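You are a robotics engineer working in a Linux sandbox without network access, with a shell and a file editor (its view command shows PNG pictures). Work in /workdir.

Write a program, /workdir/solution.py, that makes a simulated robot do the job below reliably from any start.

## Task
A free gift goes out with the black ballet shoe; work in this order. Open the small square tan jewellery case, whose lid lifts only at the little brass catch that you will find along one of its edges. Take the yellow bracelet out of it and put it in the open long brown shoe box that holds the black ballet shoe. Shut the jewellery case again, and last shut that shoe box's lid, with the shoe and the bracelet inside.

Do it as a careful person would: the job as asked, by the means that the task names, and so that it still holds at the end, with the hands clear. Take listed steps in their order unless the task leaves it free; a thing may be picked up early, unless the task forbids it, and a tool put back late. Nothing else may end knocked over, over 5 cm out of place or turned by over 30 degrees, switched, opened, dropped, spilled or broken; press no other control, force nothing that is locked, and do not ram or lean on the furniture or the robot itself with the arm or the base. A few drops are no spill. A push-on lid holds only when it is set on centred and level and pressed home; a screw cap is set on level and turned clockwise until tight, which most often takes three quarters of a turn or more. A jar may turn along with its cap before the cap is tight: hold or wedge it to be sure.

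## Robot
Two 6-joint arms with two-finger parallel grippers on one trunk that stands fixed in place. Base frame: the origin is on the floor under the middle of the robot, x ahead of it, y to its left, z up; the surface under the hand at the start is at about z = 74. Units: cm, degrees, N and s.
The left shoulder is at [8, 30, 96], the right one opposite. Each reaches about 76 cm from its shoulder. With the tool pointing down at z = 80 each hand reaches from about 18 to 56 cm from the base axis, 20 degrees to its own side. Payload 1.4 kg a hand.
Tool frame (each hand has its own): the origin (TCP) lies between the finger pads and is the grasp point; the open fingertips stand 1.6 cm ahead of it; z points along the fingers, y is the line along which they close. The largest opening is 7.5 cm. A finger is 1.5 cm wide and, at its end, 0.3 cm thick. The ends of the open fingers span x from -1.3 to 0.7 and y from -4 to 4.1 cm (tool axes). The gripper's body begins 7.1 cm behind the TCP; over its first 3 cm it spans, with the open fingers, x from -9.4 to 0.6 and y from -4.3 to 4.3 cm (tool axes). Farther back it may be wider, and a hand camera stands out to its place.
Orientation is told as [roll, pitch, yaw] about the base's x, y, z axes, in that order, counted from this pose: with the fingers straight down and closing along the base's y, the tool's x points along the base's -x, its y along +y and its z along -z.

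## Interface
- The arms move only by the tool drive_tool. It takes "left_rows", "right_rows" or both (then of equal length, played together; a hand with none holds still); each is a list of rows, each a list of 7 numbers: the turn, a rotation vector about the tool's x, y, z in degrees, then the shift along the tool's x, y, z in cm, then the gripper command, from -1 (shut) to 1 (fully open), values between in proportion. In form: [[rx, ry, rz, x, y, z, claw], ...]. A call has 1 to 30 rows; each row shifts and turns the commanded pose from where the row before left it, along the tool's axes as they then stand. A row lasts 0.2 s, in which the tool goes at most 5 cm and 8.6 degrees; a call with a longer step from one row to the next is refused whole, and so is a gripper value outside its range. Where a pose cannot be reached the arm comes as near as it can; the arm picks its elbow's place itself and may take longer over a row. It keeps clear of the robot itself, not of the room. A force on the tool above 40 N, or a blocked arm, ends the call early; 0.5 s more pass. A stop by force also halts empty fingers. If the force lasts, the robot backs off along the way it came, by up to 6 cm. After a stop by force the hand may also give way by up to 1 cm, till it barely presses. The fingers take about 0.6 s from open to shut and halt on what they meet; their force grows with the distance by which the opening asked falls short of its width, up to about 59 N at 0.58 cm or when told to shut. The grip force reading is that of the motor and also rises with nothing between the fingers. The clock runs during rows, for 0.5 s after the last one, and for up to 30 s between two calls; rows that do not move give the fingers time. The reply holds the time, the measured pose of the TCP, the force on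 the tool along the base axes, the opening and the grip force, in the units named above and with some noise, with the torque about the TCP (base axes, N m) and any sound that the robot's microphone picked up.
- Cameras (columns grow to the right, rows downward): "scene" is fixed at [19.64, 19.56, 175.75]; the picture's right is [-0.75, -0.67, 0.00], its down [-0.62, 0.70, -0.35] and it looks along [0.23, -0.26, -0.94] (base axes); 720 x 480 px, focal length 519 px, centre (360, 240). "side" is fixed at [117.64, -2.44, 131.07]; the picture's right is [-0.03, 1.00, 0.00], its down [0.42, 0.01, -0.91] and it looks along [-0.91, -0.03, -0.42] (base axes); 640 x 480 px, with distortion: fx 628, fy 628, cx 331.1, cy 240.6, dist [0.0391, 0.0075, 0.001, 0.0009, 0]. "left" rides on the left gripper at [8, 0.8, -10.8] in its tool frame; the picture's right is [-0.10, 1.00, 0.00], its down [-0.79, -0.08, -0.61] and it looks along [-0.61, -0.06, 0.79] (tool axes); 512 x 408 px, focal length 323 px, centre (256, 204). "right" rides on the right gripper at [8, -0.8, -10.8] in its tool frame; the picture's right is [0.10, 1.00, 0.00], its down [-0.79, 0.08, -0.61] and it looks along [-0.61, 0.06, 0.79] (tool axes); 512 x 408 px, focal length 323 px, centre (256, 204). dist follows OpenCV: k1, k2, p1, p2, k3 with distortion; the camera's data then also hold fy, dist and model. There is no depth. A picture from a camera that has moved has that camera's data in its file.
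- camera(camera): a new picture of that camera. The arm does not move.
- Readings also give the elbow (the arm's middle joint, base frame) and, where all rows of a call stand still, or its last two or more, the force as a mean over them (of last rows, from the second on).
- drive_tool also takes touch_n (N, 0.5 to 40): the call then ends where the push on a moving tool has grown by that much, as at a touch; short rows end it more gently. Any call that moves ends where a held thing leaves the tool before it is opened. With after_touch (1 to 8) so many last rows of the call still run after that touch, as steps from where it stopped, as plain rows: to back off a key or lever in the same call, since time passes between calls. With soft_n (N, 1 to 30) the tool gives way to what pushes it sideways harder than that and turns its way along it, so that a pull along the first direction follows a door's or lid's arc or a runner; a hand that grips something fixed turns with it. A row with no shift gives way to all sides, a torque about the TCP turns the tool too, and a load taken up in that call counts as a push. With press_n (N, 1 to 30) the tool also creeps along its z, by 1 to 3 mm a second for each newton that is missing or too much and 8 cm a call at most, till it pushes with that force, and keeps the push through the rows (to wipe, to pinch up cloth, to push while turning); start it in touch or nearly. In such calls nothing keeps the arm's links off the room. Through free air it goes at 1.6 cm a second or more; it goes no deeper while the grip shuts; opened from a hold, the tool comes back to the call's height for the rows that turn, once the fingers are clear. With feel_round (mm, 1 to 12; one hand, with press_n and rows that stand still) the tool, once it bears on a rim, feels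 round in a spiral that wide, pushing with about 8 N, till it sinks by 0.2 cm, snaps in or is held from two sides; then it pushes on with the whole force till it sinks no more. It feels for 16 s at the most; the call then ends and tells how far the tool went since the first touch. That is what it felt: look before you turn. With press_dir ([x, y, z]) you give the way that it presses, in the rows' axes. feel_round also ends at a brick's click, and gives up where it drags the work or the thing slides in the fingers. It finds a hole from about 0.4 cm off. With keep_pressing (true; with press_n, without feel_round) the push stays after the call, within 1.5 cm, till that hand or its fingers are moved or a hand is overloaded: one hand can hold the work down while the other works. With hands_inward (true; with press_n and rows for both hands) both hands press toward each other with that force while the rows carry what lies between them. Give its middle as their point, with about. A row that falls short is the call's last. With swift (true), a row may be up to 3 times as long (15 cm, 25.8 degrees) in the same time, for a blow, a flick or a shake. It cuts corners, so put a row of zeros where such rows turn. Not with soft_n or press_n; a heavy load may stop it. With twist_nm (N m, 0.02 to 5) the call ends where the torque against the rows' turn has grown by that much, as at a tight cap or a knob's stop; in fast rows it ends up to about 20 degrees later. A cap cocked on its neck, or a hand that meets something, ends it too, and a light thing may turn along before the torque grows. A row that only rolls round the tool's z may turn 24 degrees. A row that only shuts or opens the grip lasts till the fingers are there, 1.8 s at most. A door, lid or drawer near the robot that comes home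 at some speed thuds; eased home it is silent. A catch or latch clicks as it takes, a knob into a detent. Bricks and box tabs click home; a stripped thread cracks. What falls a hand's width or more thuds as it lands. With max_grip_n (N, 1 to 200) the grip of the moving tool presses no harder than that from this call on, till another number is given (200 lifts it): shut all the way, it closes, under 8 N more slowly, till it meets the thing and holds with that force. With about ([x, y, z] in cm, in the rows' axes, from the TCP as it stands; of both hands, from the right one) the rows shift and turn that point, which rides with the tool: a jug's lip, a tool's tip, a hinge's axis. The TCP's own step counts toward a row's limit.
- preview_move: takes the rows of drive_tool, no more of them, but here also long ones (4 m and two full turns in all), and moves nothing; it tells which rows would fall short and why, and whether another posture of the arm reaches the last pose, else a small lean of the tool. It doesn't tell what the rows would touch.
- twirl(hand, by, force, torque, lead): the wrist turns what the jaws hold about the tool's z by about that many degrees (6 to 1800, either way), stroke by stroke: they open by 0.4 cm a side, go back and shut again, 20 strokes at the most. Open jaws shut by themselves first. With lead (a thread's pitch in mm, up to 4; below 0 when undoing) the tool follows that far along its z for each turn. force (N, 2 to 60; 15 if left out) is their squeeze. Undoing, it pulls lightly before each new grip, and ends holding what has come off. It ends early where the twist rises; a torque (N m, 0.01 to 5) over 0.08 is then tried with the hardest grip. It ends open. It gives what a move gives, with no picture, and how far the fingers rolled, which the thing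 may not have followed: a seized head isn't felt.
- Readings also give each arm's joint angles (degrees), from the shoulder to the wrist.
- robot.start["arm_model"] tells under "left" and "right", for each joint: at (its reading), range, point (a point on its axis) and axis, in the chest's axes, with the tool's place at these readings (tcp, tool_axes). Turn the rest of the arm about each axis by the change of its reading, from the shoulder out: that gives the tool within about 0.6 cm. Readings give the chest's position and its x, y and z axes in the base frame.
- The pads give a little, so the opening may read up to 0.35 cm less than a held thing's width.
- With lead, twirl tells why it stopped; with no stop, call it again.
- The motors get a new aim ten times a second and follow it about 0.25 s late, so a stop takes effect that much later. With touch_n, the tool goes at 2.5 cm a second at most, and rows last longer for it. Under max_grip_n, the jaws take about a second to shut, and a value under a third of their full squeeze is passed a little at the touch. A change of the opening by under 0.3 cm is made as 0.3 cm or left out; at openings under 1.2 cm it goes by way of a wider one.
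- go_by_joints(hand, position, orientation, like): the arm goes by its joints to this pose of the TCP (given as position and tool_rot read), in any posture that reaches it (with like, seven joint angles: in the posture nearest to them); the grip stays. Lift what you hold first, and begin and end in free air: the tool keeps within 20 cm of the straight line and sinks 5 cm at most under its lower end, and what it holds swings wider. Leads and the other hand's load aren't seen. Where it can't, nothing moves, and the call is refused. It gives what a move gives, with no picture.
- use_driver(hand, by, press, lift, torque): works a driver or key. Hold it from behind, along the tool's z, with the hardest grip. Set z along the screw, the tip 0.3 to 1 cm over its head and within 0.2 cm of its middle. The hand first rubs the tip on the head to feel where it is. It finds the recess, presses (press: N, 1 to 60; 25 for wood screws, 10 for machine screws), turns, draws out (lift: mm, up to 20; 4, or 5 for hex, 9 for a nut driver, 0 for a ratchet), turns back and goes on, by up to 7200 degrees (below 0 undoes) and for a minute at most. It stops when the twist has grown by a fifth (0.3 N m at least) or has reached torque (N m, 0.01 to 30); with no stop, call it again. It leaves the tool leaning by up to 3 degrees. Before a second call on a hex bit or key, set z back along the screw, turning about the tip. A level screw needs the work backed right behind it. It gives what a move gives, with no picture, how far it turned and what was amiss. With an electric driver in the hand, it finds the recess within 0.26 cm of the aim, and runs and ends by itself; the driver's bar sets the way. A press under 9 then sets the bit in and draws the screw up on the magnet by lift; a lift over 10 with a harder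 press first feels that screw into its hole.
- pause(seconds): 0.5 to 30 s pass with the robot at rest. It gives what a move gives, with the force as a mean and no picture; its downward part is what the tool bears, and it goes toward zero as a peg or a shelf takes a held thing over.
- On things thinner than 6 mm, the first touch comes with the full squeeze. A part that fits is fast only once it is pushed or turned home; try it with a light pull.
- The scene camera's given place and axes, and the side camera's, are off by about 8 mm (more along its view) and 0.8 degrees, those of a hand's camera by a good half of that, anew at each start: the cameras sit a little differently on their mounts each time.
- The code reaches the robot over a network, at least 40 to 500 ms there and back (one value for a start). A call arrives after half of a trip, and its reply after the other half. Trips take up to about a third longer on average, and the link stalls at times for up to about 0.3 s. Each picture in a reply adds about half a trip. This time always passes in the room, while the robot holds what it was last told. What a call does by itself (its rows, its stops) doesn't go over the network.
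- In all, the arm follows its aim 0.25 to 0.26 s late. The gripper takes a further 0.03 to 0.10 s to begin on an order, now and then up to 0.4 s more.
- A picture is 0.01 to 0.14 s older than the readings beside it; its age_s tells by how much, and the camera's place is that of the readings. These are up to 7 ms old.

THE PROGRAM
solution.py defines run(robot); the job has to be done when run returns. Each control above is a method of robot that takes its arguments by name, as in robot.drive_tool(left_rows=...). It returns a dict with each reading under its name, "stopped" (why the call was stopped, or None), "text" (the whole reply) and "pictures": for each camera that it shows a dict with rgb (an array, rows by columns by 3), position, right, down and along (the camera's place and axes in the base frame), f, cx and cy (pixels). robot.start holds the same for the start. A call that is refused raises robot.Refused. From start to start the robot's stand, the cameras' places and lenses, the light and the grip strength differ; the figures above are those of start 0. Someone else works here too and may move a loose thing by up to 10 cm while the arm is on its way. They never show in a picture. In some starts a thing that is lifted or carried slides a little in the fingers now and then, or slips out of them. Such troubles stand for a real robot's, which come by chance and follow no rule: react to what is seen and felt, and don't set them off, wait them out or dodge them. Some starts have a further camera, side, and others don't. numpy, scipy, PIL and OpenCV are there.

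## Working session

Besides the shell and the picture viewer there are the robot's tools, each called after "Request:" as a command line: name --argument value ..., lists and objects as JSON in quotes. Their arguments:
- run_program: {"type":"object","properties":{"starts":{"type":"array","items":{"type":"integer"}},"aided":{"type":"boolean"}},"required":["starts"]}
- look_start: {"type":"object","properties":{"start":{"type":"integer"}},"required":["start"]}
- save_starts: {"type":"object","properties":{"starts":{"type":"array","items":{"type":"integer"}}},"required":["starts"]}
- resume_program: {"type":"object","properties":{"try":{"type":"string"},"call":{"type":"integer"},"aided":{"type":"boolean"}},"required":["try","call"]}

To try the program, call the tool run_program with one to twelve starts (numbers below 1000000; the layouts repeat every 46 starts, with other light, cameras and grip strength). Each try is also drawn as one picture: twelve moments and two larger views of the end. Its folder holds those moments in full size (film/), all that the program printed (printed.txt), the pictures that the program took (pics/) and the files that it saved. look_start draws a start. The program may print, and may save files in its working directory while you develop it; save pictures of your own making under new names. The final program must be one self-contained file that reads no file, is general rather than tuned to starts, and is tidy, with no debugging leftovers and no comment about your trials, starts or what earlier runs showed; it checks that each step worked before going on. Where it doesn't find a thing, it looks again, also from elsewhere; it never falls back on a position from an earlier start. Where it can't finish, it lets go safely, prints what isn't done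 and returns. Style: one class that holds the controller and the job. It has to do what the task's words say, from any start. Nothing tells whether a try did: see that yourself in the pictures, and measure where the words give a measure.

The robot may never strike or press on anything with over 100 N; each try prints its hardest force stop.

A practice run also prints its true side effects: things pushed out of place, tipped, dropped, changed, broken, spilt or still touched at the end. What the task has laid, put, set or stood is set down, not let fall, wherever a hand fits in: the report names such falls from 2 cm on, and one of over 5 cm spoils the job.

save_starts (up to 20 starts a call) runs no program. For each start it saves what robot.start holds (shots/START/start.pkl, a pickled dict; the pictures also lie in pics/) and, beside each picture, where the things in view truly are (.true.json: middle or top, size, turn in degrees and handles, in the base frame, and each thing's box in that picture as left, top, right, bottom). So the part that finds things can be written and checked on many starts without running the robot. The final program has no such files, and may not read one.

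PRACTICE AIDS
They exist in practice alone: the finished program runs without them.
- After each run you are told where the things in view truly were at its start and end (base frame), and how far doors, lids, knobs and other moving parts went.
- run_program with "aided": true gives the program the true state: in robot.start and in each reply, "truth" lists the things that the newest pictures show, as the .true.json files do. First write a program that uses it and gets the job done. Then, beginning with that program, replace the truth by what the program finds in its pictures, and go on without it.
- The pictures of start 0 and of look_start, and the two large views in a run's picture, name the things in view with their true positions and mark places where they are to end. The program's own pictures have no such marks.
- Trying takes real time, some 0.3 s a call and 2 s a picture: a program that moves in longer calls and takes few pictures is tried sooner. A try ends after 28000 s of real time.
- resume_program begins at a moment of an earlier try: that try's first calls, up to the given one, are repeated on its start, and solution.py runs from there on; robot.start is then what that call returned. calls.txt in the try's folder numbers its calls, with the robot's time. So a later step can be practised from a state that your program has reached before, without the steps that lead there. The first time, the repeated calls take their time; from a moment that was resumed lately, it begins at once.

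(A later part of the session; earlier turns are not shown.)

```bash
cd /workdir; cat > dev/mont.py <<'E'
import sys,cv2,numpy as np
def mont(files,cols,out,scale=1.0,labels=None):
    ims=[]
    for i,f in enumerate(files):
        im=cv2.imread(f) if isinstance(f,str) else f
        if scale!=1: im=cv2.resize(im,None,fx=scale,fy=scale,interpolation=cv2.INTER_AREA if scale<1 else cv2.INTER_CUBIC)
        if labels: cv2.putText(im,str(labels[i]),(4,16),0,0.55,(0,255,0),2)
        ims.append(im)
    h=max(i.shape[0] for i in ims);w=max(i.shape[1] for i in ims)
    rows=(len(ims)+cols-1)//cols
    M=np.zeros((rows*h,cols*w,3),np.uint8)
    for k,i in enumerate(ims): M[k//cols*h:k//cols*h+i.shape[0],k%cols*w:k%cols*w+i.shape[1]]=i
    cv2.imwrite(out,M)
if __name__=='__main__':
    mont(sys.argv[4:],int(sys.argv[2]),sys.argv[1],float(sys.argv[3]),[f.split('/')[-3]+'/'+f.split('/')[-1] if f.count('/')>1 else f for f in sys.argv[4:]])
E
python3 dev/mont.py dev/m1.png 4 0.65 $(for s in 0 1 2 3 4 5 6 7 8 9 10 11; do echo shots/$s/pics/000_scene.png; done)
python3 dev/mont.py dev/m2.png 4 0.65 $(for s in 34 35 36 37 38 39 40 41 42 43 44 45; do echo shots/$s/pics/000_scene.png; done)
python3 - <<'E'
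import json,collections
d=collections.defaultdict(set)
for s in range(46):
    ref=None
    th=[]
    for c in ['scene','side','left','right']:
        th+=json.load(open(f'shots/{s}/pics/000_{c}.true.json'))['things']
    ref=[t for t in th if t['name']=='jewelry case'][0]['centre']
    for t in th:
        p=t.get('centre',t.get('top'))
        d[t['name']].add((round(p[0]-ref[0],1),round(p[1]-ref[1],1),p[2],t.get('yaw'),tuple(t.get('size',[]))))
for k,v in d.items(): print(k,v)
E
```

```text
jewelry case lid {(0.0, -0.1, 78.0, None, ())}
long shoe box {(-6.9, 36.3, 79.1, -96.0, (12.8, 30.8, 10.2)), (-6.1, 36.2, 74.3, -96.0, (11.8, 28.2))}
long shoe box lid {(-7.0, 26.4, 90.6, None, ())}
slide sandal {(-3.1, 50.4, 87.5, -91.0, (9.5, 25.4, 6.0))}
jewelry case {(0.0, 0.0, 75.4, 0.0, (10.0, 10.0, 2.8))}
narrow shoe box lid {(-0.7, 50.6, 84.2, None, ())}
narrow shoe box {(-0.7, 49.9, 79.1, -93.0, (10.6, 30.0, 10.2))}
sneaker {(1.3, 64.9, 92.8, -87.0, (17.8, 26.8, 11.7))}
ballet shoe {(9.0, 77.6, 90.9, -88.0, (7.9, 23.9, 7.8)), (-6.1, 35.9, 77.4, -90.0, (7.6, 23.6, 6.1))}
small carton lid {(2.8, 68.2, 86.8, None, ())}
small carton {(2.8, 69.0, 80.3, -89.0, (21.2, 33.0, 12.7))}
UV shoe sanitizer start key {(16.4, -27.0, 79.6, None, ())}
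UV shoe sanitizer {(35.2, -21.0, 81.7, -90.0, (23.0, 41.5, 15.5))}
wash dish {(32.0, -2.0, 76.3, -90.0, (10.0, 9.8, 4.6))}
jewelled sandal {(26.2, 27.5, 86.7, -96.0, (10.6, 26.6, 4.4))}
worn shoe box lid {(25.0, 25.2, 84.2, None, ())}
worn shoe box {(25.8, 27.4, 79.1, -96.0, (17.6, 31.8, 10.2))}
```

View /workdir/dev/m1.png

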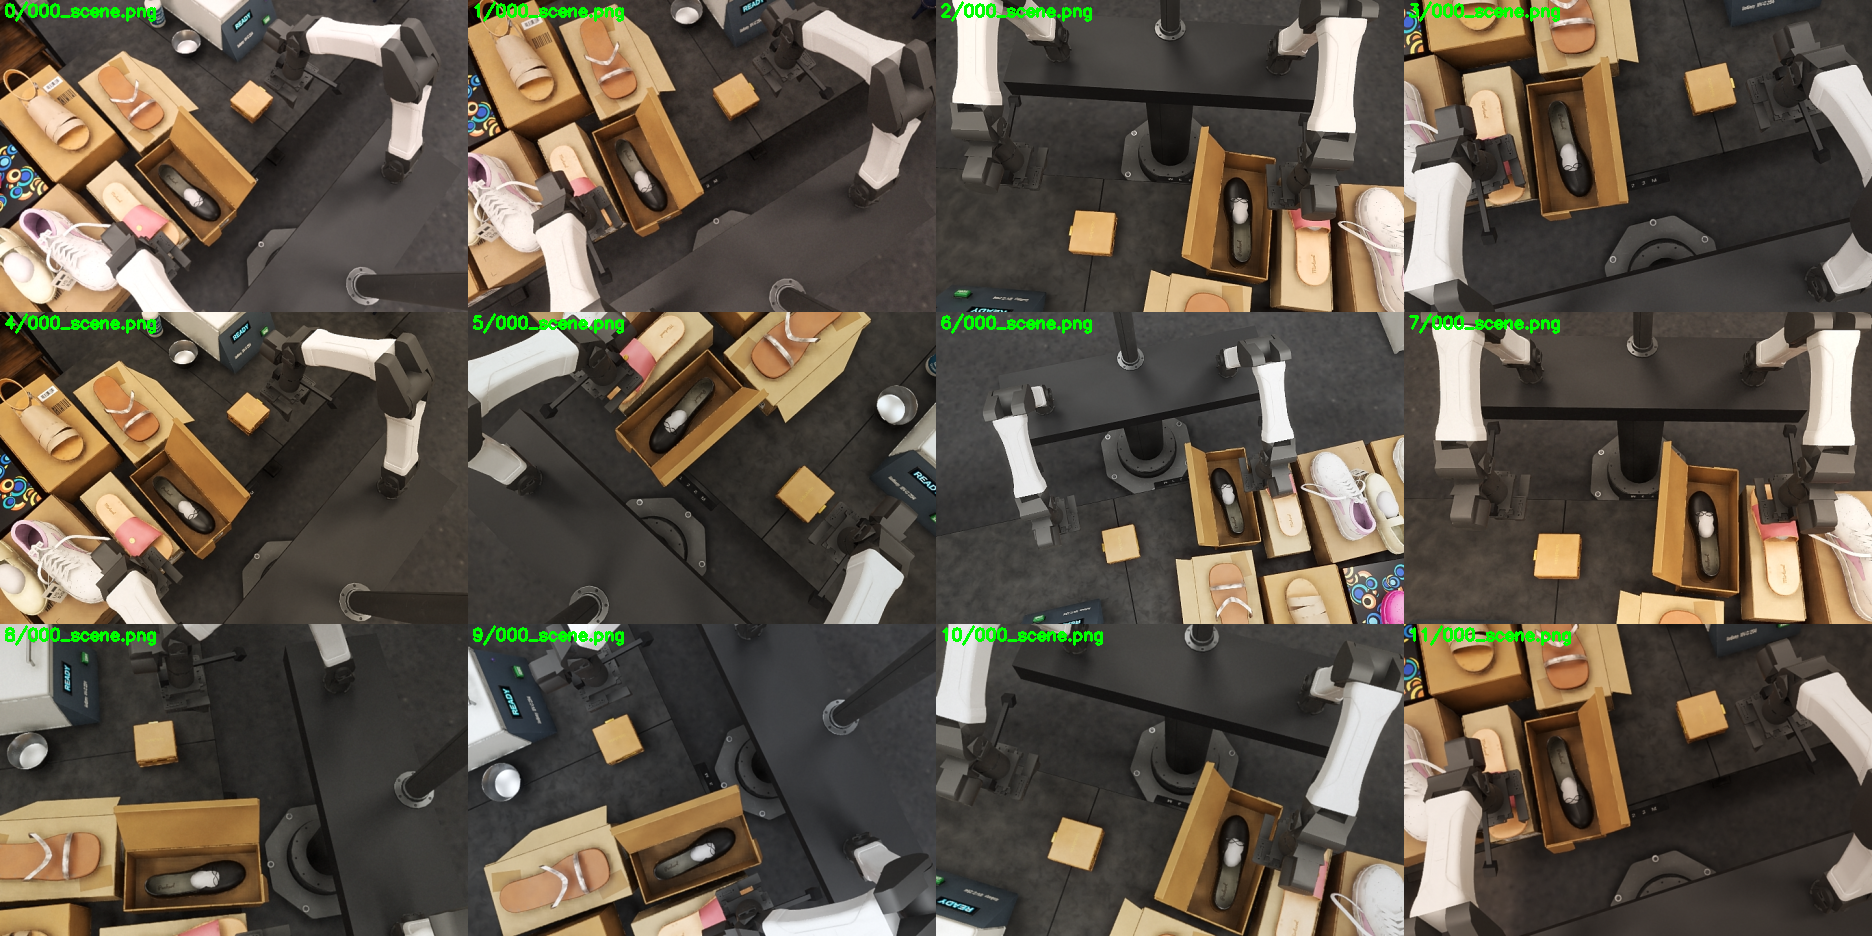

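View /workdir/dev/m2.png

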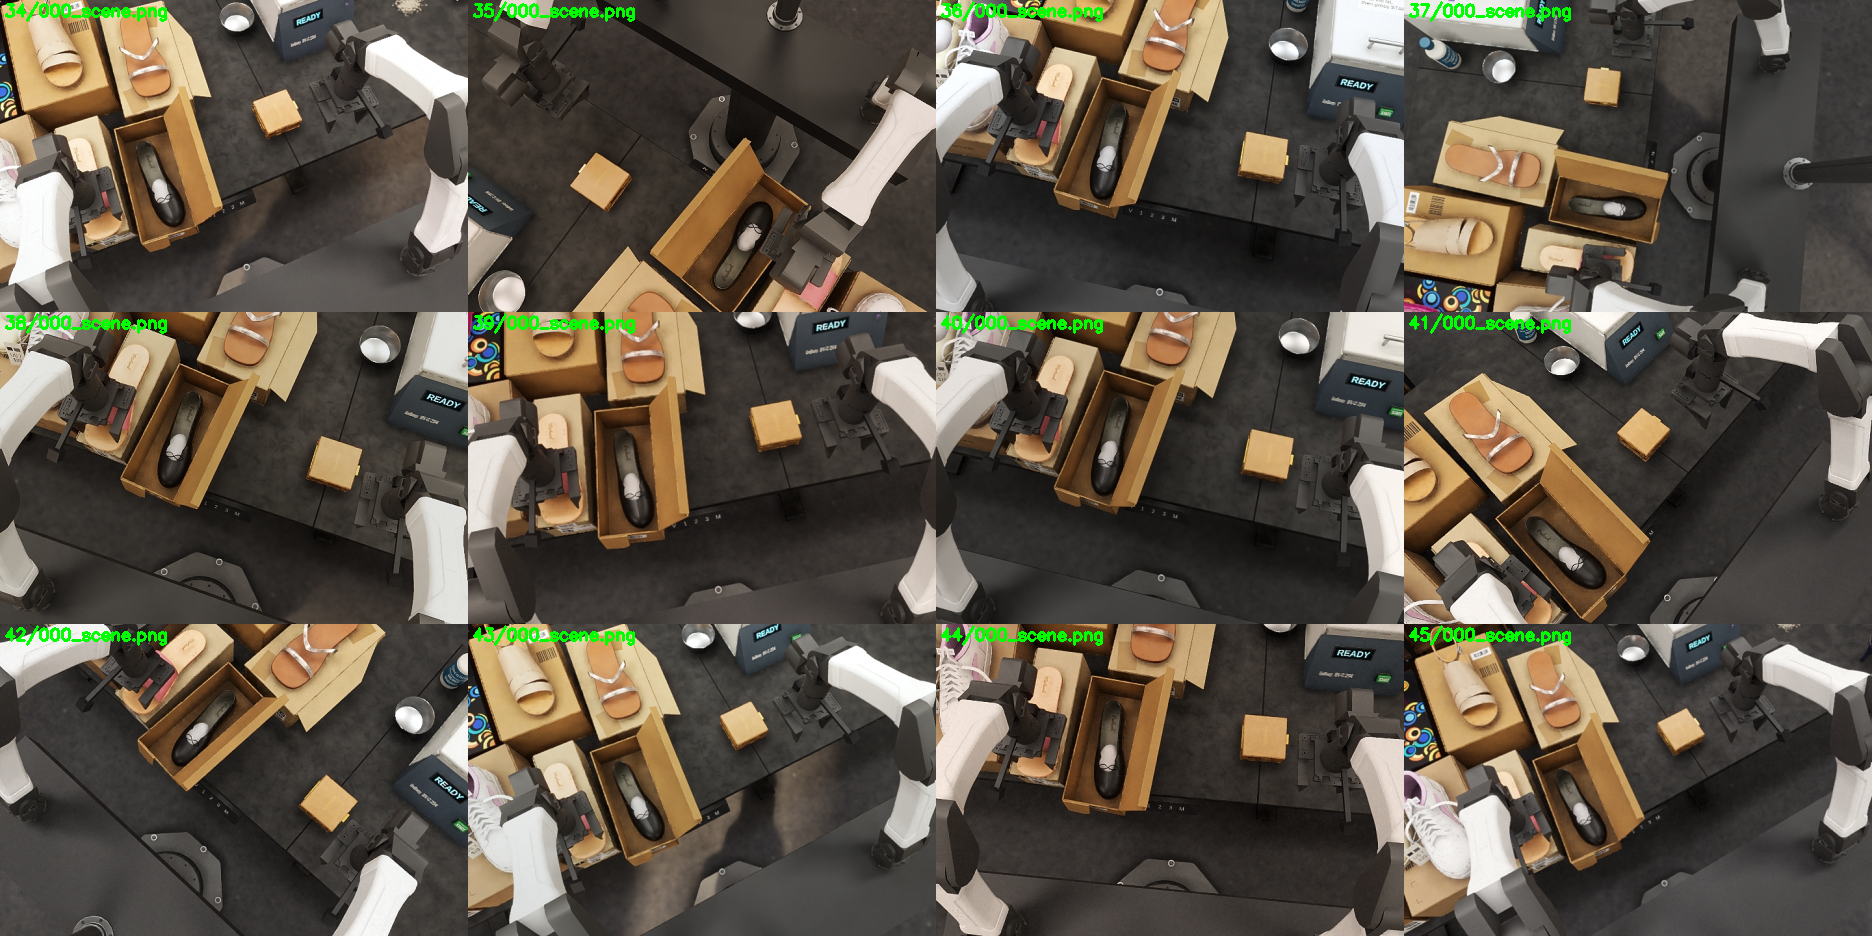

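```bash
cd /workdir; cat > dev/crop.py <<'E'
import json,cv2,sys
sys.path.insert(0,'dev')
from mont import mont
def crop(s,c,name,pad=15,size=400):
    th=json.load(open(f'shots/{s}/pics/000_{c}.true.json'))['things']
    bs=[t['box'] for t in th if t['name'].startswith(name) and 'box' in t]
    if not bs: return None
    l=min(b[0] for b in bs)-pad;t=min(b[1] for b in bs)-pad;r=max(b[2] for b in bs)+pad;b=max(b[3] for b in bs)+pad
    im=cv2.imread(f'shots/{s}/pics/000_{c}.png')[max(t,0):b,max(l,0):r]
    k=size/max(im.shape[:2])
    return cv2.resize(im,None,fx=k,fy=k,interpolation=cv2.INTER_CUBIC)
if __name__=='__main__':
    ims=[];lab=[]
    for s in [0,1,2,3,5,7]:
        for c in ['right','side']:
            i=crop(s,c,'jewelry')
            if i is not None: ims.append(i);lab.append(f'{s} {c}')
    mont(ims,4,'dev/m1.png',1,lab)
    ims=[];lab=[]
    for s,c in [(0,'side'),(1,'side'),(2,'side'),(3,'side'),(5,'side'),(7,'scene'),(8,'scene'),(44,'scene')]:
            i=crop(s,c,'long shoe',size=480)
            if i is not None: ims.append(i);lab.append(f'{s} {c}')
    mont(ims,4,'dev/m2.png',1,lab)
E
python3 dev/crop.py
```

```text
(no output)
```

View /workdir/dev/m1.png

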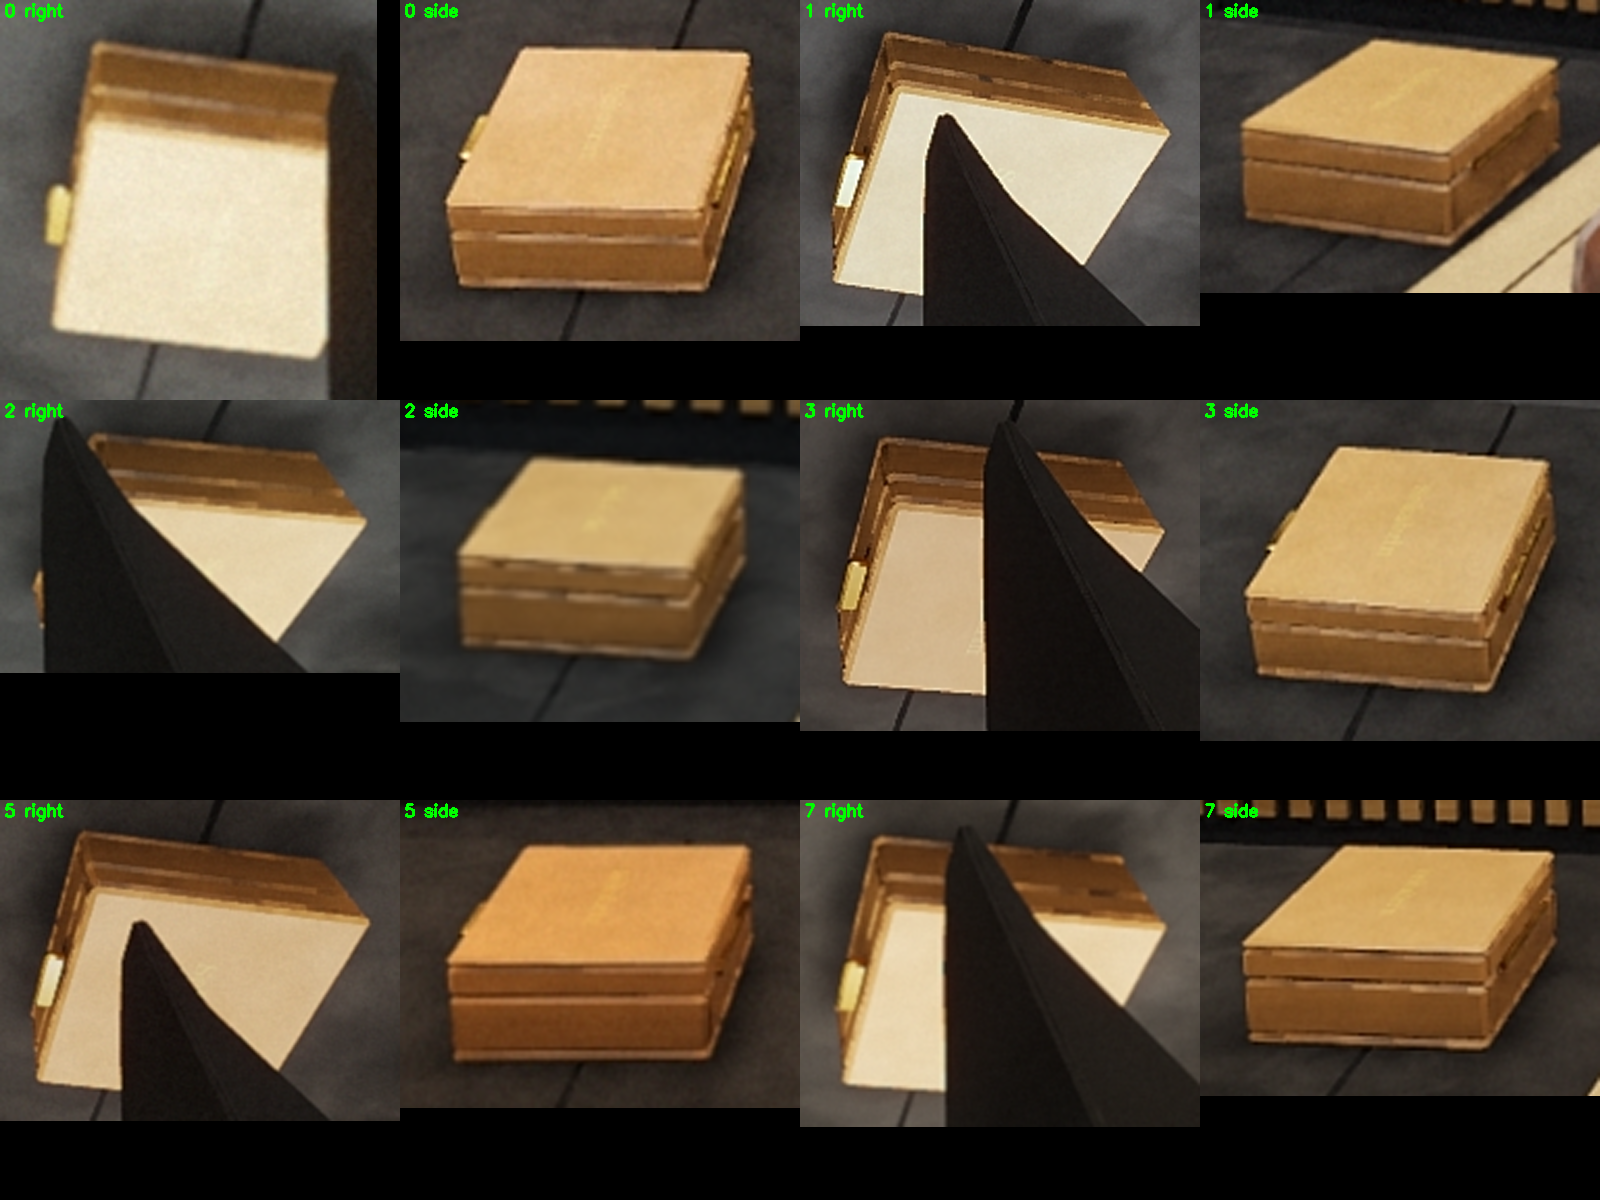

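View /workdir/dev/m2.png

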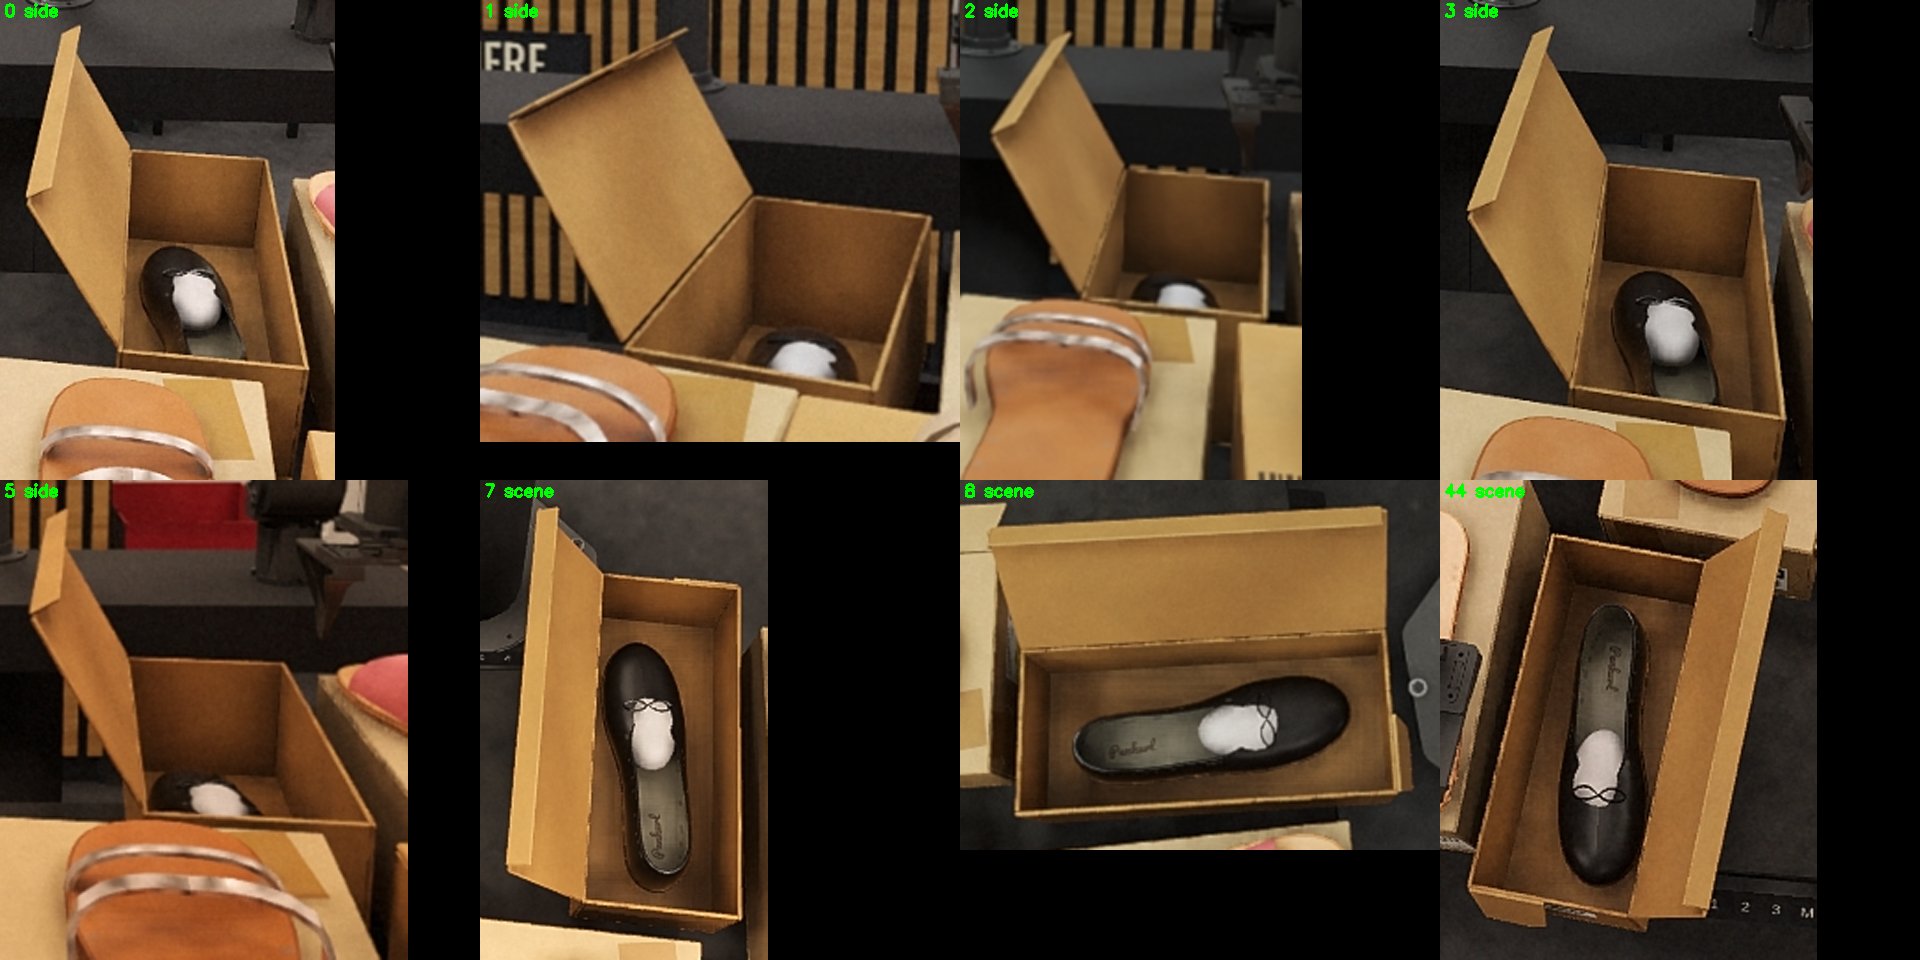

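```bash
cd /workdir; cat > dev/lib0.py <<'E'
import numpy as np, cv2, pickle, time
from scipy.spatial.transform import Rotation as Rot
R0=np.diag([-1.,1.,-1.])
def rpy(r,p,y): return Rot.from_euler('xyz',[r,p,y],degrees=True).as_matrix()@R0
def rv(v): return Rot.from_rotvec(v,degrees=True).as_matrix()
def torv(R): return Rot.from_matrix(R).as_rotvec(degrees=True)
def frame(z,y):
    z=np.array(z,float);z/=np.linalg.norm(z);y=np.array(y,float);y-=z*(y@z);y/=np.linalg.norm(y)
    return np.column_stack([np.cross(y,z),y,z])
class Arm:
    def __init__(s,m,chest=(0,0,96)):
        s.at=np.array(m['at']);s.rng=np.array(m['range']);s.pt=np.array(m['point'])+chest;s.ax=np.array(m['axis'])
        s.tcp=np.array(m['tcp'])+chest;s.R=np.array(m['tool_axes']).T
    def fk(s,q,pts=False):
        R=np.eye(3);t=np.zeros(3);P=[]
        for i in range(7):
            P.append(R@s.pt[i]+t)
            Ri=rv(s.ax[i]*(q[i]-s.at[i]))
            t=t+R@(s.pt[i]-Ri@s.pt[i]);R=R@Ri
        if pts: return np.array(P)
        return R@s.tcp+t,R@s.R
    def ik(s,p,R,q0=None):
        from scipy.optimize import least_squares
        idx=[0,1,3,4,5,6]
        def f(x):
            q=np.zeros(7);q[idx]=x
            a,b=s.fk(q);return np.r_[a-p,torv(b.T@R)*0.3]
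        q0=s.at if q0 is None else np.array(q0)
        x0=np.clip(q0[idx],s.rng[idx,0]+1e-3,s.rng[idx,1]-1e-3)
        r=least_squares(f,x0,bounds=(s.rng[idx,0],s.rng[idx,1]))
        q=np.zeros(7);q[idx]=r.x
        return q,np.linalg.norm(r.fun)
class Dev:
    def __init__(s,robot):
        s.r=robot;s.last=robot.start;s.n=0
        s.cmd={h:s.pose(h) for h in('left','right')}
        s.claw={'left':1.,'right':1.}
    def pose(s,h): return np.array(s.last[h+'_position']),rpy(*s.last[h+'_tool_rot'])
    def say(s,h,tag=''):
        l=s.last;p,R=s.pose(h);c,Rc=s.cmd[h]
        print(tag,'t',l['time'],'p',p,'rot',l[h+'_tool_rot'],'err',np.round(p-c,2),np.round(torv(R@Rc.T),1),'F',l[h+'_ft_force'],'w',l[h+'_gripper_width'],l[h+'_grasp_force'],'q',l[h+'_joint angles'],'stop',l['stopped'],list(l.get('pictures',{})))
        extra=[x for x in l['text'].split('\n') if not x.startswith(('left_','right_','time','chest'))]
        if extra: print('    ',extra)
    def path(s,h,way,claw=None,step=3.0,turn=7.0,hold=0,tag='',**kw):
        if claw is not None: s.claw[h]=claw
        rows=[];p0,Ra=s.cmd[h]
        for p,R in way:
            p=np.array(p,float);w=torv(Ra.T@R)
            n=max(1,int(np.ceil(max(np.linalg.norm(p-p0)/step,np.linalg.norm(w)/turn))))
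            d=(p-p0)/n
            for i in range(n):
                rows.append([*(w/n),*(Ra.T@d),s.claw[h]]);Ra=Ra@rv(w/n)
            p0,Ra=p,R
        rows+=[[0,0,0,0,0,0,s.claw[h]]]*hold
        rows=[[float(x) for x in r] for r in rows]
        s.cmd[h]=(p0,Ra)
        while rows:
            s.last=s.r.drive_tool(**{h+'_rows':rows[:30]},**kw);rows=rows[30:]
            if s.last['stopped']:
                s.say(h,tag);s.cmd[h]=s.pose(h);return s.last
        s.say(h,tag)
        return s.last
    def go(s,h,p,R=None,**kw): return s.path(h,[(p,s.cmd[h][1] if R is None else R)],**kw)
    def snap(s,cam,name):
        r=s.r.camera(camera=cam)
        p=r['pictures'][cam]
        pickle.dump({'pic':{k:p[k] for k in p},'read':{k:v for k,v in r.items() if k!='pictures'}},open(f'{name}.pkl','wb'))
        cv2.imwrite(f'{name}.png',p['rgb'][:,:,::-1])
        return r
    def thing(s,name,r=None):
        r=r or s.r.start
        tr=r['truth']
        if isinstance(tr,dict): tr=tr.get('things',tr)
        return [t for t in tr if t['name']==name and 'top' not in t]
E
cat > dev/e1.py <<'E'
def run(robot):
    d=Dev(robot)
    print(type(robot.start['truth']),str(robot.start['truth'])[:600])
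    print([m for m in dir(robot) if not m.startswith('_')])
    c=np.array(d.thing('jewelry case')[0]['centre'])
    h='right'
    d.go(h,c+[-8,-2,17],rpy(0,0,0),tag='a');print(d.last['text'])
    d.go(h,c+[-8,-2,17],rpy(0,0,0),tag='still')
    d.go(h,c+[-8,-2,17],rpy(0,0,0),tag='still')
    d.snap('right','a')
    d.go(h,c+[-4,-5,9],rpy(0,-10,0),tag='b');d.snap('right','b')
    d.go(h,c+[0,-8,8],rpy(0,0,90),tag='c');d.snap('right','c');d.snap('side','c_side')
    d.go(h,c+[0,-6,5],rpy(0,0,90),tag='d',claw=-0.2);d.snap('right','d');d.snap('side','d_side')
    d.go(h,c+[0,-8,4],rpy(0,-25,90),tag='e',claw=-1);d.snap('right','e');d.snap('side','e_side')
    d.go(h,c+[0,-8,12],rpy(0,0,90),tag='f',claw=1);
    d.go(h,c+[0,-8,12],rpy(0,0,0),tag='f');
    d.go(h,c+[0,-6,10],rpy(0,0,-90),tag='g');d.snap('right','g');d.snap('side','g_side');d.snap('scene','g_scene')
E
cat dev/lib0.py dev/e1.py > solution.py
python3 - <<'E'
import sys;sys.path.insert(0,'dev')
from lib0 import *
st=pickle.load(open('shots/0/start.pkl','rb'))
A=Arm(st['arm_model']['right'])
for p,R in [((53,-31,77.4),rpy(0,0,90)),((53,-31,77.4),rpy(0,0,-90)),((53,-21,77.4),rpy(0,0,90)),((53,-21,77.4),rpy(0,0,-90)),((53,-21,77.4),rpy(0,-45,90)),((53,-31,77.4),rpy(0,-45,90)),((53,-31,77.4),rpy(0,-80,90)),((53,-15,76),rpy(0,0,0)),((53,-25,76),rpy(0,0,0)),((46,11,77),rpy(0,0,45)),((46,11,77),rpy(0,-15,45)),((38,22,77),rpy(0,-25,55))]:
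    q,e=A.ik(np.array(p),R);print(p,np.round(q),round(e,2),np.round(A.fk(q,True)[3:5],0).tolist())
E
```

```text
(53, -31, 77.4) [  4.  56.   0.  70.  54.  90. -86.] 0.0 [[30.0, -28.0, 111.0], [53.0, -27.0, 101.0]]
(53, -31, 77.4) [-7. 56.  0. 70. 54. 90. 83.] 0.0 [[30.0, -33.0, 111.0], [53.0, -35.0, 101.0]]
(53, -21, 77.4) [ 16.  60.   0.  62.  58.  90. -74.] 0.0 [[30.0, -23.0, 109.0], [53.0, -17.0, 101.0]]
(53, -21, 77.4) [ 6. 56.  0. 70. 54. 90. 96.] 0.0 [[30.0, -28.0, 111.0], [53.0, -25.0, 101.0]]
(53, -21, 77.4) [  0.  57.   0.  72.  51.  45. -89.] 0.0 [[30.0, -30.0, 110.0], [53.0, -30.0, 100.0]]
(53, -31, 77.4) [ -12.   63.    0.   59.   68.   46. -106.] 0.0 [[31.0, -35.0, 108.0], [54.0, -40.0, 100.0]]
(53, -31, 77.4) [ -18.   76.    0.   49.   83.   19. -118.] 3.53 [[32.0, -38.0, 102.0], [55.0, -46.0, 93.0]]
(53, -15, 76) [16. 86.  0. 14. 81. 90. 16.] 0.04 [[33.0, -22.0, 98.0], [57.0, -15.0, 100.0]]
(53, -25, 76) [ 6. 70.  0. 44. 65. 90.  6.] 0.0 [[33.0, -27.0, 105.0], [57.0, -25.0, 100.0]]
(46, 11, 77) [46. 84.  0. 14. 69. 90.  1.] 4.81 [[26.0, -10.0, 99.0], [43.0, 8.0, 101.0]]
(46, 11, 77) [46. 84.  0. 14. 64. 90.  1.] 1.13 [[26.0, -10.0, 99.0], [43.0, 8.0, 101.0]]
(38, 22, 77) [59. 85.  0. 14. 54. 91.  3.] 0.86 [[21.0, -6.0, 98.0], [34.0, 16.0, 100.0]]
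```

Request:
run_program --starts '[1]' --aided true

```text
start 1: the program ran to its end; ended at 19 s after 21 calls; force stops 0; side effects: none; picture: runs/004_start1/film.png
truly, at the start (base frame, cm): jewelry case lid middle [48.0, -20.1, 78.0], turned to -0.0 degrees (shut 0.0, open 100.0); long shoe box top [41.9, 16.2, 74.3], turned -96.0 degrees; long shoe box lid middle [41.0, 6.4, 90.6], turned to 120.0 degrees (shut 0.0, open 150.0); slide sandal middle [44.9, 30.4, 87.5], turned -91.0 degrees; narrow shoe box lid middle [47.3, 30.6, 84.2], turned to -0.0 degrees (shut 0.0, open 150.0); jewelry case middle [48.0, -20.0, 75.4], turned 0.0 degrees; narrow shoe box middle [47.3, 29.9, 79.1], turned -93.0 degrees; long shoe box middle [41.1, 16.3, 79.1], turned -96.0 degrees; ballet shoe middle [41.9, 15.9, 77.4], turned -90.0 degrees; sneaker middle [49.3, 44.9, 92.8], turned -87.0 degrees; small carton lid middle [50.8, 48.2, 86.8], turned to -0.0 degrees (shut 0.0, open 150.0); small carton middle [50.8, 49.0, 80.3], turned -89.0 degrees; ballet shoe middle [57.0, 57.6, 90.9], turned -88.0 degrees; UV shoe sanitizer middle [83.2, -41.0, 81.7], turned -90.0 degrees; wash dish middle [80.0, -22.0, 76.3], turned -90.0 degrees
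truly, at the end (base frame, cm): jewelry case lid middle [48.0, -20.1, 78.0], turned to -0.0 degrees (shut 0.0, open 100.0); long shoe box top [41.9, 16.2, 74.3], turned -96.0 degrees; long shoe box lid middle [41.0, 6.4, 90.6], turned to 120.0 degrees (shut 0.0, open 150.0); jewelry case middle [48.0, -20.0, 75.4], turned 0.0 degrees; slide sandal middle [44.9, 30.4, 87.5], turned -91.0 degrees; narrow shoe box lid middle [47.3, 30.6, 84.2], turned to -0.0 degrees (shut 0.0, open 150.0); narrow shoe box middle [47.3, 29.9, 79.1], turned -93.0 degrees; long shoe box middle [41.1, 16.3, 79.1], turned -96.0 degrees; ballet shoe middle [41.9, 15.9, 77.4], turned -90.0 degrees; sneaker middle [49.3, 44.9, 92.8], turned -87.0 degrees; small carton lid middle [50.8, 48.2, 86.8], turned to -0.0 degrees (shut 0.0, open 150.0); small carton middle [50.8, 49.0, 80.3], turned -89.0 degrees; wash dish middle [80.0, -22.0, 76.3], turned -90.0 degrees; UV shoe sanitizer middle [83.2, -41.0, 81.7], turned -90.0 degrees; ballet shoe middle [57.0, 57.6, 90.9], turned -88.0 degrees; worn shoe box lid middle [73.0, 5.2, 84.2], turned to -0.0 degrees (shut 0.0, open 150.0)
truly, parts that move: jewelry case lid turns from 0 (shut) to 100 (open) degrees: -0 at the start, -0 to -0 on the way, -0 at the end; long shoe box lid turns from 0 (shut) to 150 (open) degrees: 120 at the start, 120 to 120 on the way, 120 at the end; narrow shoe box lid turns from 0 (shut) to 150 (open) degrees: -0 at the start, -0 to -0 on the way, -0 at the end; small carton lid turns from 0 (shut) to 150 (open) degrees: -0 at the start, -0 to -0 on the way, -0 at the end; worn shoe box lid turns from 0 (shut) to 150 (open) degrees: -0 at the start, -0 to -0 on the way, -0 at the end
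[19.6, -27.17, 119.6]
right joints allow a turn about the tool's z of: [110.0, -130.0]
chest position: [-0.01, -0.0, 96.0]
chest axes: [[1.0, 0.0, 0.0], [0.0, 1.0, 0.0], [0.0, 0.0, 1.0]]
still t 2.0 p [ 39.97 -22.04  92.51] rot [0.4, -0.5, 0.0] err [-0.03 -0.04  0.11] [ 0.4 -0.5  0. ] F [-4.3, -1.9, -1.1] w 7.5 0.1 q [11.6, 26.8, 0.0, 83.8, 68.9, 89.7, 11.6] stop None []
     ["right joints allow a turn about the tool's z of: [110.0, -130.0]"]
still t 2.7 p [ 39.98 -22.04  92.51] rot [0.4, -0.5, 0.0] err [-0.02 -0.04  0.11] [ 0.4 -0.5  0. ] F [-4.1, -1.1, -2.1] w 7.5 0.1 q [11.6, 26.8, 0.0, 83.7, 68.9, 89.7, 11.6] stop None []
     ["right joints allow a turn about the tool's z of: [110.0, -130.0]"]
b t 4.2 p [ 43.98 -24.72  84.94] rot [0.6, -10.5, -0.1] err [-0.02  0.28  0.54] [ 0.6 -0.5  0. ] F [-0.4, 1.1, 1.8] w 7.5 0.1 q [7.4, 29.4, 0.0, 96.8, 43.3, 90.8, 7.4] stop None []
     ["right joints allow a turn about the tool's z of: [110.0, -130.0]"]
c t 7.4 p [ 47.94 -27.96  83.68] rot [-0.2, -0.5, 89.3] err [-0.06  0.04  0.28] [ 0.5 -0.2 -0.7] F [-5.0, -0.8, 0.1] w 7.5 0.1 q [8.6, 39.2, 0.0, 84.8, 55.7, 89.6, -80.8] stop None []
     ["right joints allow a turn about the tool's z of: [210.0, -30.0]"]
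d t 9.1 p [ 48.35 -25.94  81.01] rot [-0.7, -0.6, 90.2] err [0.35 0.06 0.61] [ 0.6 -0.7  0.2] F [-0.5, 0.4, 0.9] w 2.96 0.0 q [11.1, 42.6, 0.0, 85.5, 51.1, 89.5, -79.1] stop None []
     ["right joints allow a turn about the tool's z of: [200.0, -30.0]"]
e t 10.6 p [ 48.04 -27.95  79.34] rot [0.0, -24.5, 89.8] err [ 0.04  0.05 -0.06] [-0.5  0.  -0.2] F [5.3, -0.4, -0.7] w 0.0 38.3 q [-1.1, 42.4, 0.0, 89.3, 48.7, 65.5, -91.0] stop None []
     ["right joints allow a turn about the tool's z of: [220.0, -20.0]"]
f t 12.2 p [ 47.76 -27.98  86.56] rot [1.0, -0.5, 90.1] err [-0.24  0.02 -0.84] [0.5 1.  0.1] F [-2.9, 0.1, -2.9] w 7.5 0.1 q [8.5, 37.8, 0.0, 80.3, 62.8, 89.4, -81.6] stop None []
     ["right joints allow a turn about the tool's z of: [210.0, -30.0]"]
f t 15.3 p [ 47.92 -27.85  87.7 ] rot [0.2, -0.3, 0.7] err [-0.08  0.15  0.3 ] [ 0.2 -0.3  0.7] F [-2.5, 0.0, -0.2] w 7.5 0.1 q [2.7, 46.4, 0.0, 62.9, 70.3, 89.8, 2.0] stop None []
     ["right joints allow a turn about the tool's z of: [120.0, -120.0]"]
g t 18.6 p [ 47.9  -26.05  85.02] rot [-0.7, 0.1, -89.8] err [-0.1  -0.05 -0.38] [0.1 0.7 0.2] F [6.3, -0.4, -1.3] w 7.5 0.0 q [-0.6, 37.9, 0.0, 83.8, 58.9, 89.9, 89.2] stop None []
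     ["right joints allow a turn about the tool's z of: [20.0, -210.0]"]
```

```bash
cd /workdir; ls -R runs/004_start1 | head -70; head -c 2500 runs/004_start1/printed.txt; cat runs/004_start1/calls.txt | head -8 | cut -c1-200; cd runs/004_start1; python3 ../../dev/mont.py ../../dev/m1.png 3 1.2 a.png b.png c.png d.png e.png g.png; python3 ../../dev/mont.py ../../dev/m2.png 2 1.3 c_side.png d_side.png e_side.png g_side.png
```

```text
runs/004_start1:
a.pkl
a.png
b.pkl
b.png
c.pkl
c.png
c_side.pkl
c_side.png
calls.txt
d.pkl
d.png
d_side.pkl
d_side.png
e.pkl
e.png
e_side.pkl
e_side.png
film
film.png
g.pkl
g.png
g_scene.pkl
g_scene.png
g_side.pkl
g_side.png
pics
printed.txt
solution.py

runs/004_start1/film:
00_0s.png
01_0s.png
02_7s.png
03_7s.png
04_7s.png
05_15s.png
06_15s.png
07_19s.png
08_19s.png
09_19s.png
10_19s.png
11_19s.png

runs/004_start1/pics:
000_left.json
000_left.png
000_right.json
000_right.png
000_scene.json
000_scene.png
000_side.json
000_side.png
004_right.json
004_right.png
006_right.json
006_right.png
009_right.json
009_right.png
010_side.json
010_side.png
012_right.json
012_right.png
013_side.json
013_side.png
015_right.json
015_right.png
016_side.json
016_side.png
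021_right.json
<class 'list'> [{'name': 'jewelry case lid', 'centre': [48.0, -20.1, 78.0], 'handles': [[48.0, -25.4, 77.4]], 'moves': 'turns', 'axis': [-1.0, 0.0, 0.0], 'pivot': [48.0, -15.0, 76.8], 'now': -0.0, 'shut_open': [0.0, 100.0]}, {'name': 'long shoe box', 'top': [41.9, 16.2, 74.3], 'size': [11.8, 28.2], 'yaw': -96.0}, {'name': 'long shoe box lid', 'centre': [41.0, 6.4, 90.6], 'handles': [[40.7, 4.1, 96.1]], 'moves': 'turns', 'axis': [1.0, -0.1, 0.0], 'pivot': [41.3, 9.8, 84.3], 'now': 120.0, 'shut_open': [0.0, 150.0]}, {'name': 'slide sandal', 'centre': [44.9, 30.4, 87.5], 'size': [9.5, 25.4, 6.0], 'yaw': -91.0, 
['Refused', 'start']
a t 1.2 p [ 39.97 -22.03  92.51] rot [0.4, -0.5, 0.0] err [-0.03 -0.03  0.11] [ 0.4 -0.5  0. ] F [-6.0, -2.4, -2.3] w 7.5 0.1 q [11.6, 26.8, 0.0, 83.8, 68.9, 89.7, 11.6] stop None []
     ["right joints allow a turn about the tool's z of: [110.0, -130.0]"]
time: 1.2
left_position: [30.73, 30.05, 88.83]
left_tool_rot: [-0.4, -0.2, 0.1]
left_ft_force: [0.9, 0.4, 0.7]
left_wrist_torque: [0.0, 0.01, 0.01]
left_gripper_width: 7.5
left_grasp_force: 0.0
left_joint angles: [-0.3, 7.8, 0.0, 117.5, 54.5, 89.6, -0.3]
left_elbow: [11.6, 29.99, 122.21]
right_position: [39.97, -22.03, 92.51]
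right_tool_rot: [0.4, -0.5, 0.0]
right_ft_force: [-6.0, -2.4, -2.3]
right_wrist_torque: [0.05, -0.05, 0.07]
right_gripper_width: 7.5
right_grasp_force: 0.1
right_joint angles: [11.6, 26.8, 0.0, 83.8, 68.9, 89.7, 11.6]
right_elbow: [19.6, -27.17, 119.6]
right joints allow a turn about the tool's z of: [110.0, -130.0]
chest position: [-0.01, -0.0, 96.0]
chest axes: [[1.0, 0.0, 0.0], [0.0, 1.0, 0.0], [0.0, 0.0, 1.0]]
still t 2.0 p [ 39.97 -22.04  92.51] rot [0.4, -0.5, 0.0] err [-0.03 -0.04  0.11] [ 0.4 -0.5  0. ] F [-4.3, -1.9, -1.1] w 7.5 0.1 q [11.6, 26.8, 0.0, 83.8, 68.9, 89.7, 11.6] stop None []
     ["right joints allow a turn about the tool's z of: [110.0, -130.0]"]
still t 2.7 p [ 39.98 -22.04  92.51] rot [0.4, -0.5, 0.0] err [-0.02 -0.04  0.11] [ 0.4 -0.5  0. ] F [-4.1, -1.1, -2.1] w 7.5 0.1 q [11.6, 26.8, 0.0, 83.7, 68.9, 89.7, 11.6] stop None []
     ["right joints allow a turn about the tool's z of: [110.0, -130.0]"]
b t 4.2 p [ 43.98 -24.72  84.94] rot [0.6, -10.5, -0.1] err [-0.02  0.28  0.54] [ 0.6 -0.5  0. ] F [-0.4, 1.1, 1.8] w 7.5 0.1 q [7.4, 29.4, 0.0, 96.8, 43.3, 90.8, 7.4] stop None []
     ["right joints allow a turn about the tool's z of: [110.0, -130.0]"]
c t 7.4 p [ 47.94 -27.96  83.68] rot [-0.2, -0.5, 89.3] err [-0.06  0.04  0.28] [ 01 1.2 s drive_tool
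2 2.0 s drive_tool
3 2.7 s drive_tool
4 2.8 s camera
5 4.2 s drive_tool
6 4.2 s camera
7 7.4 s drive_tool
8 7.5 s camera
```

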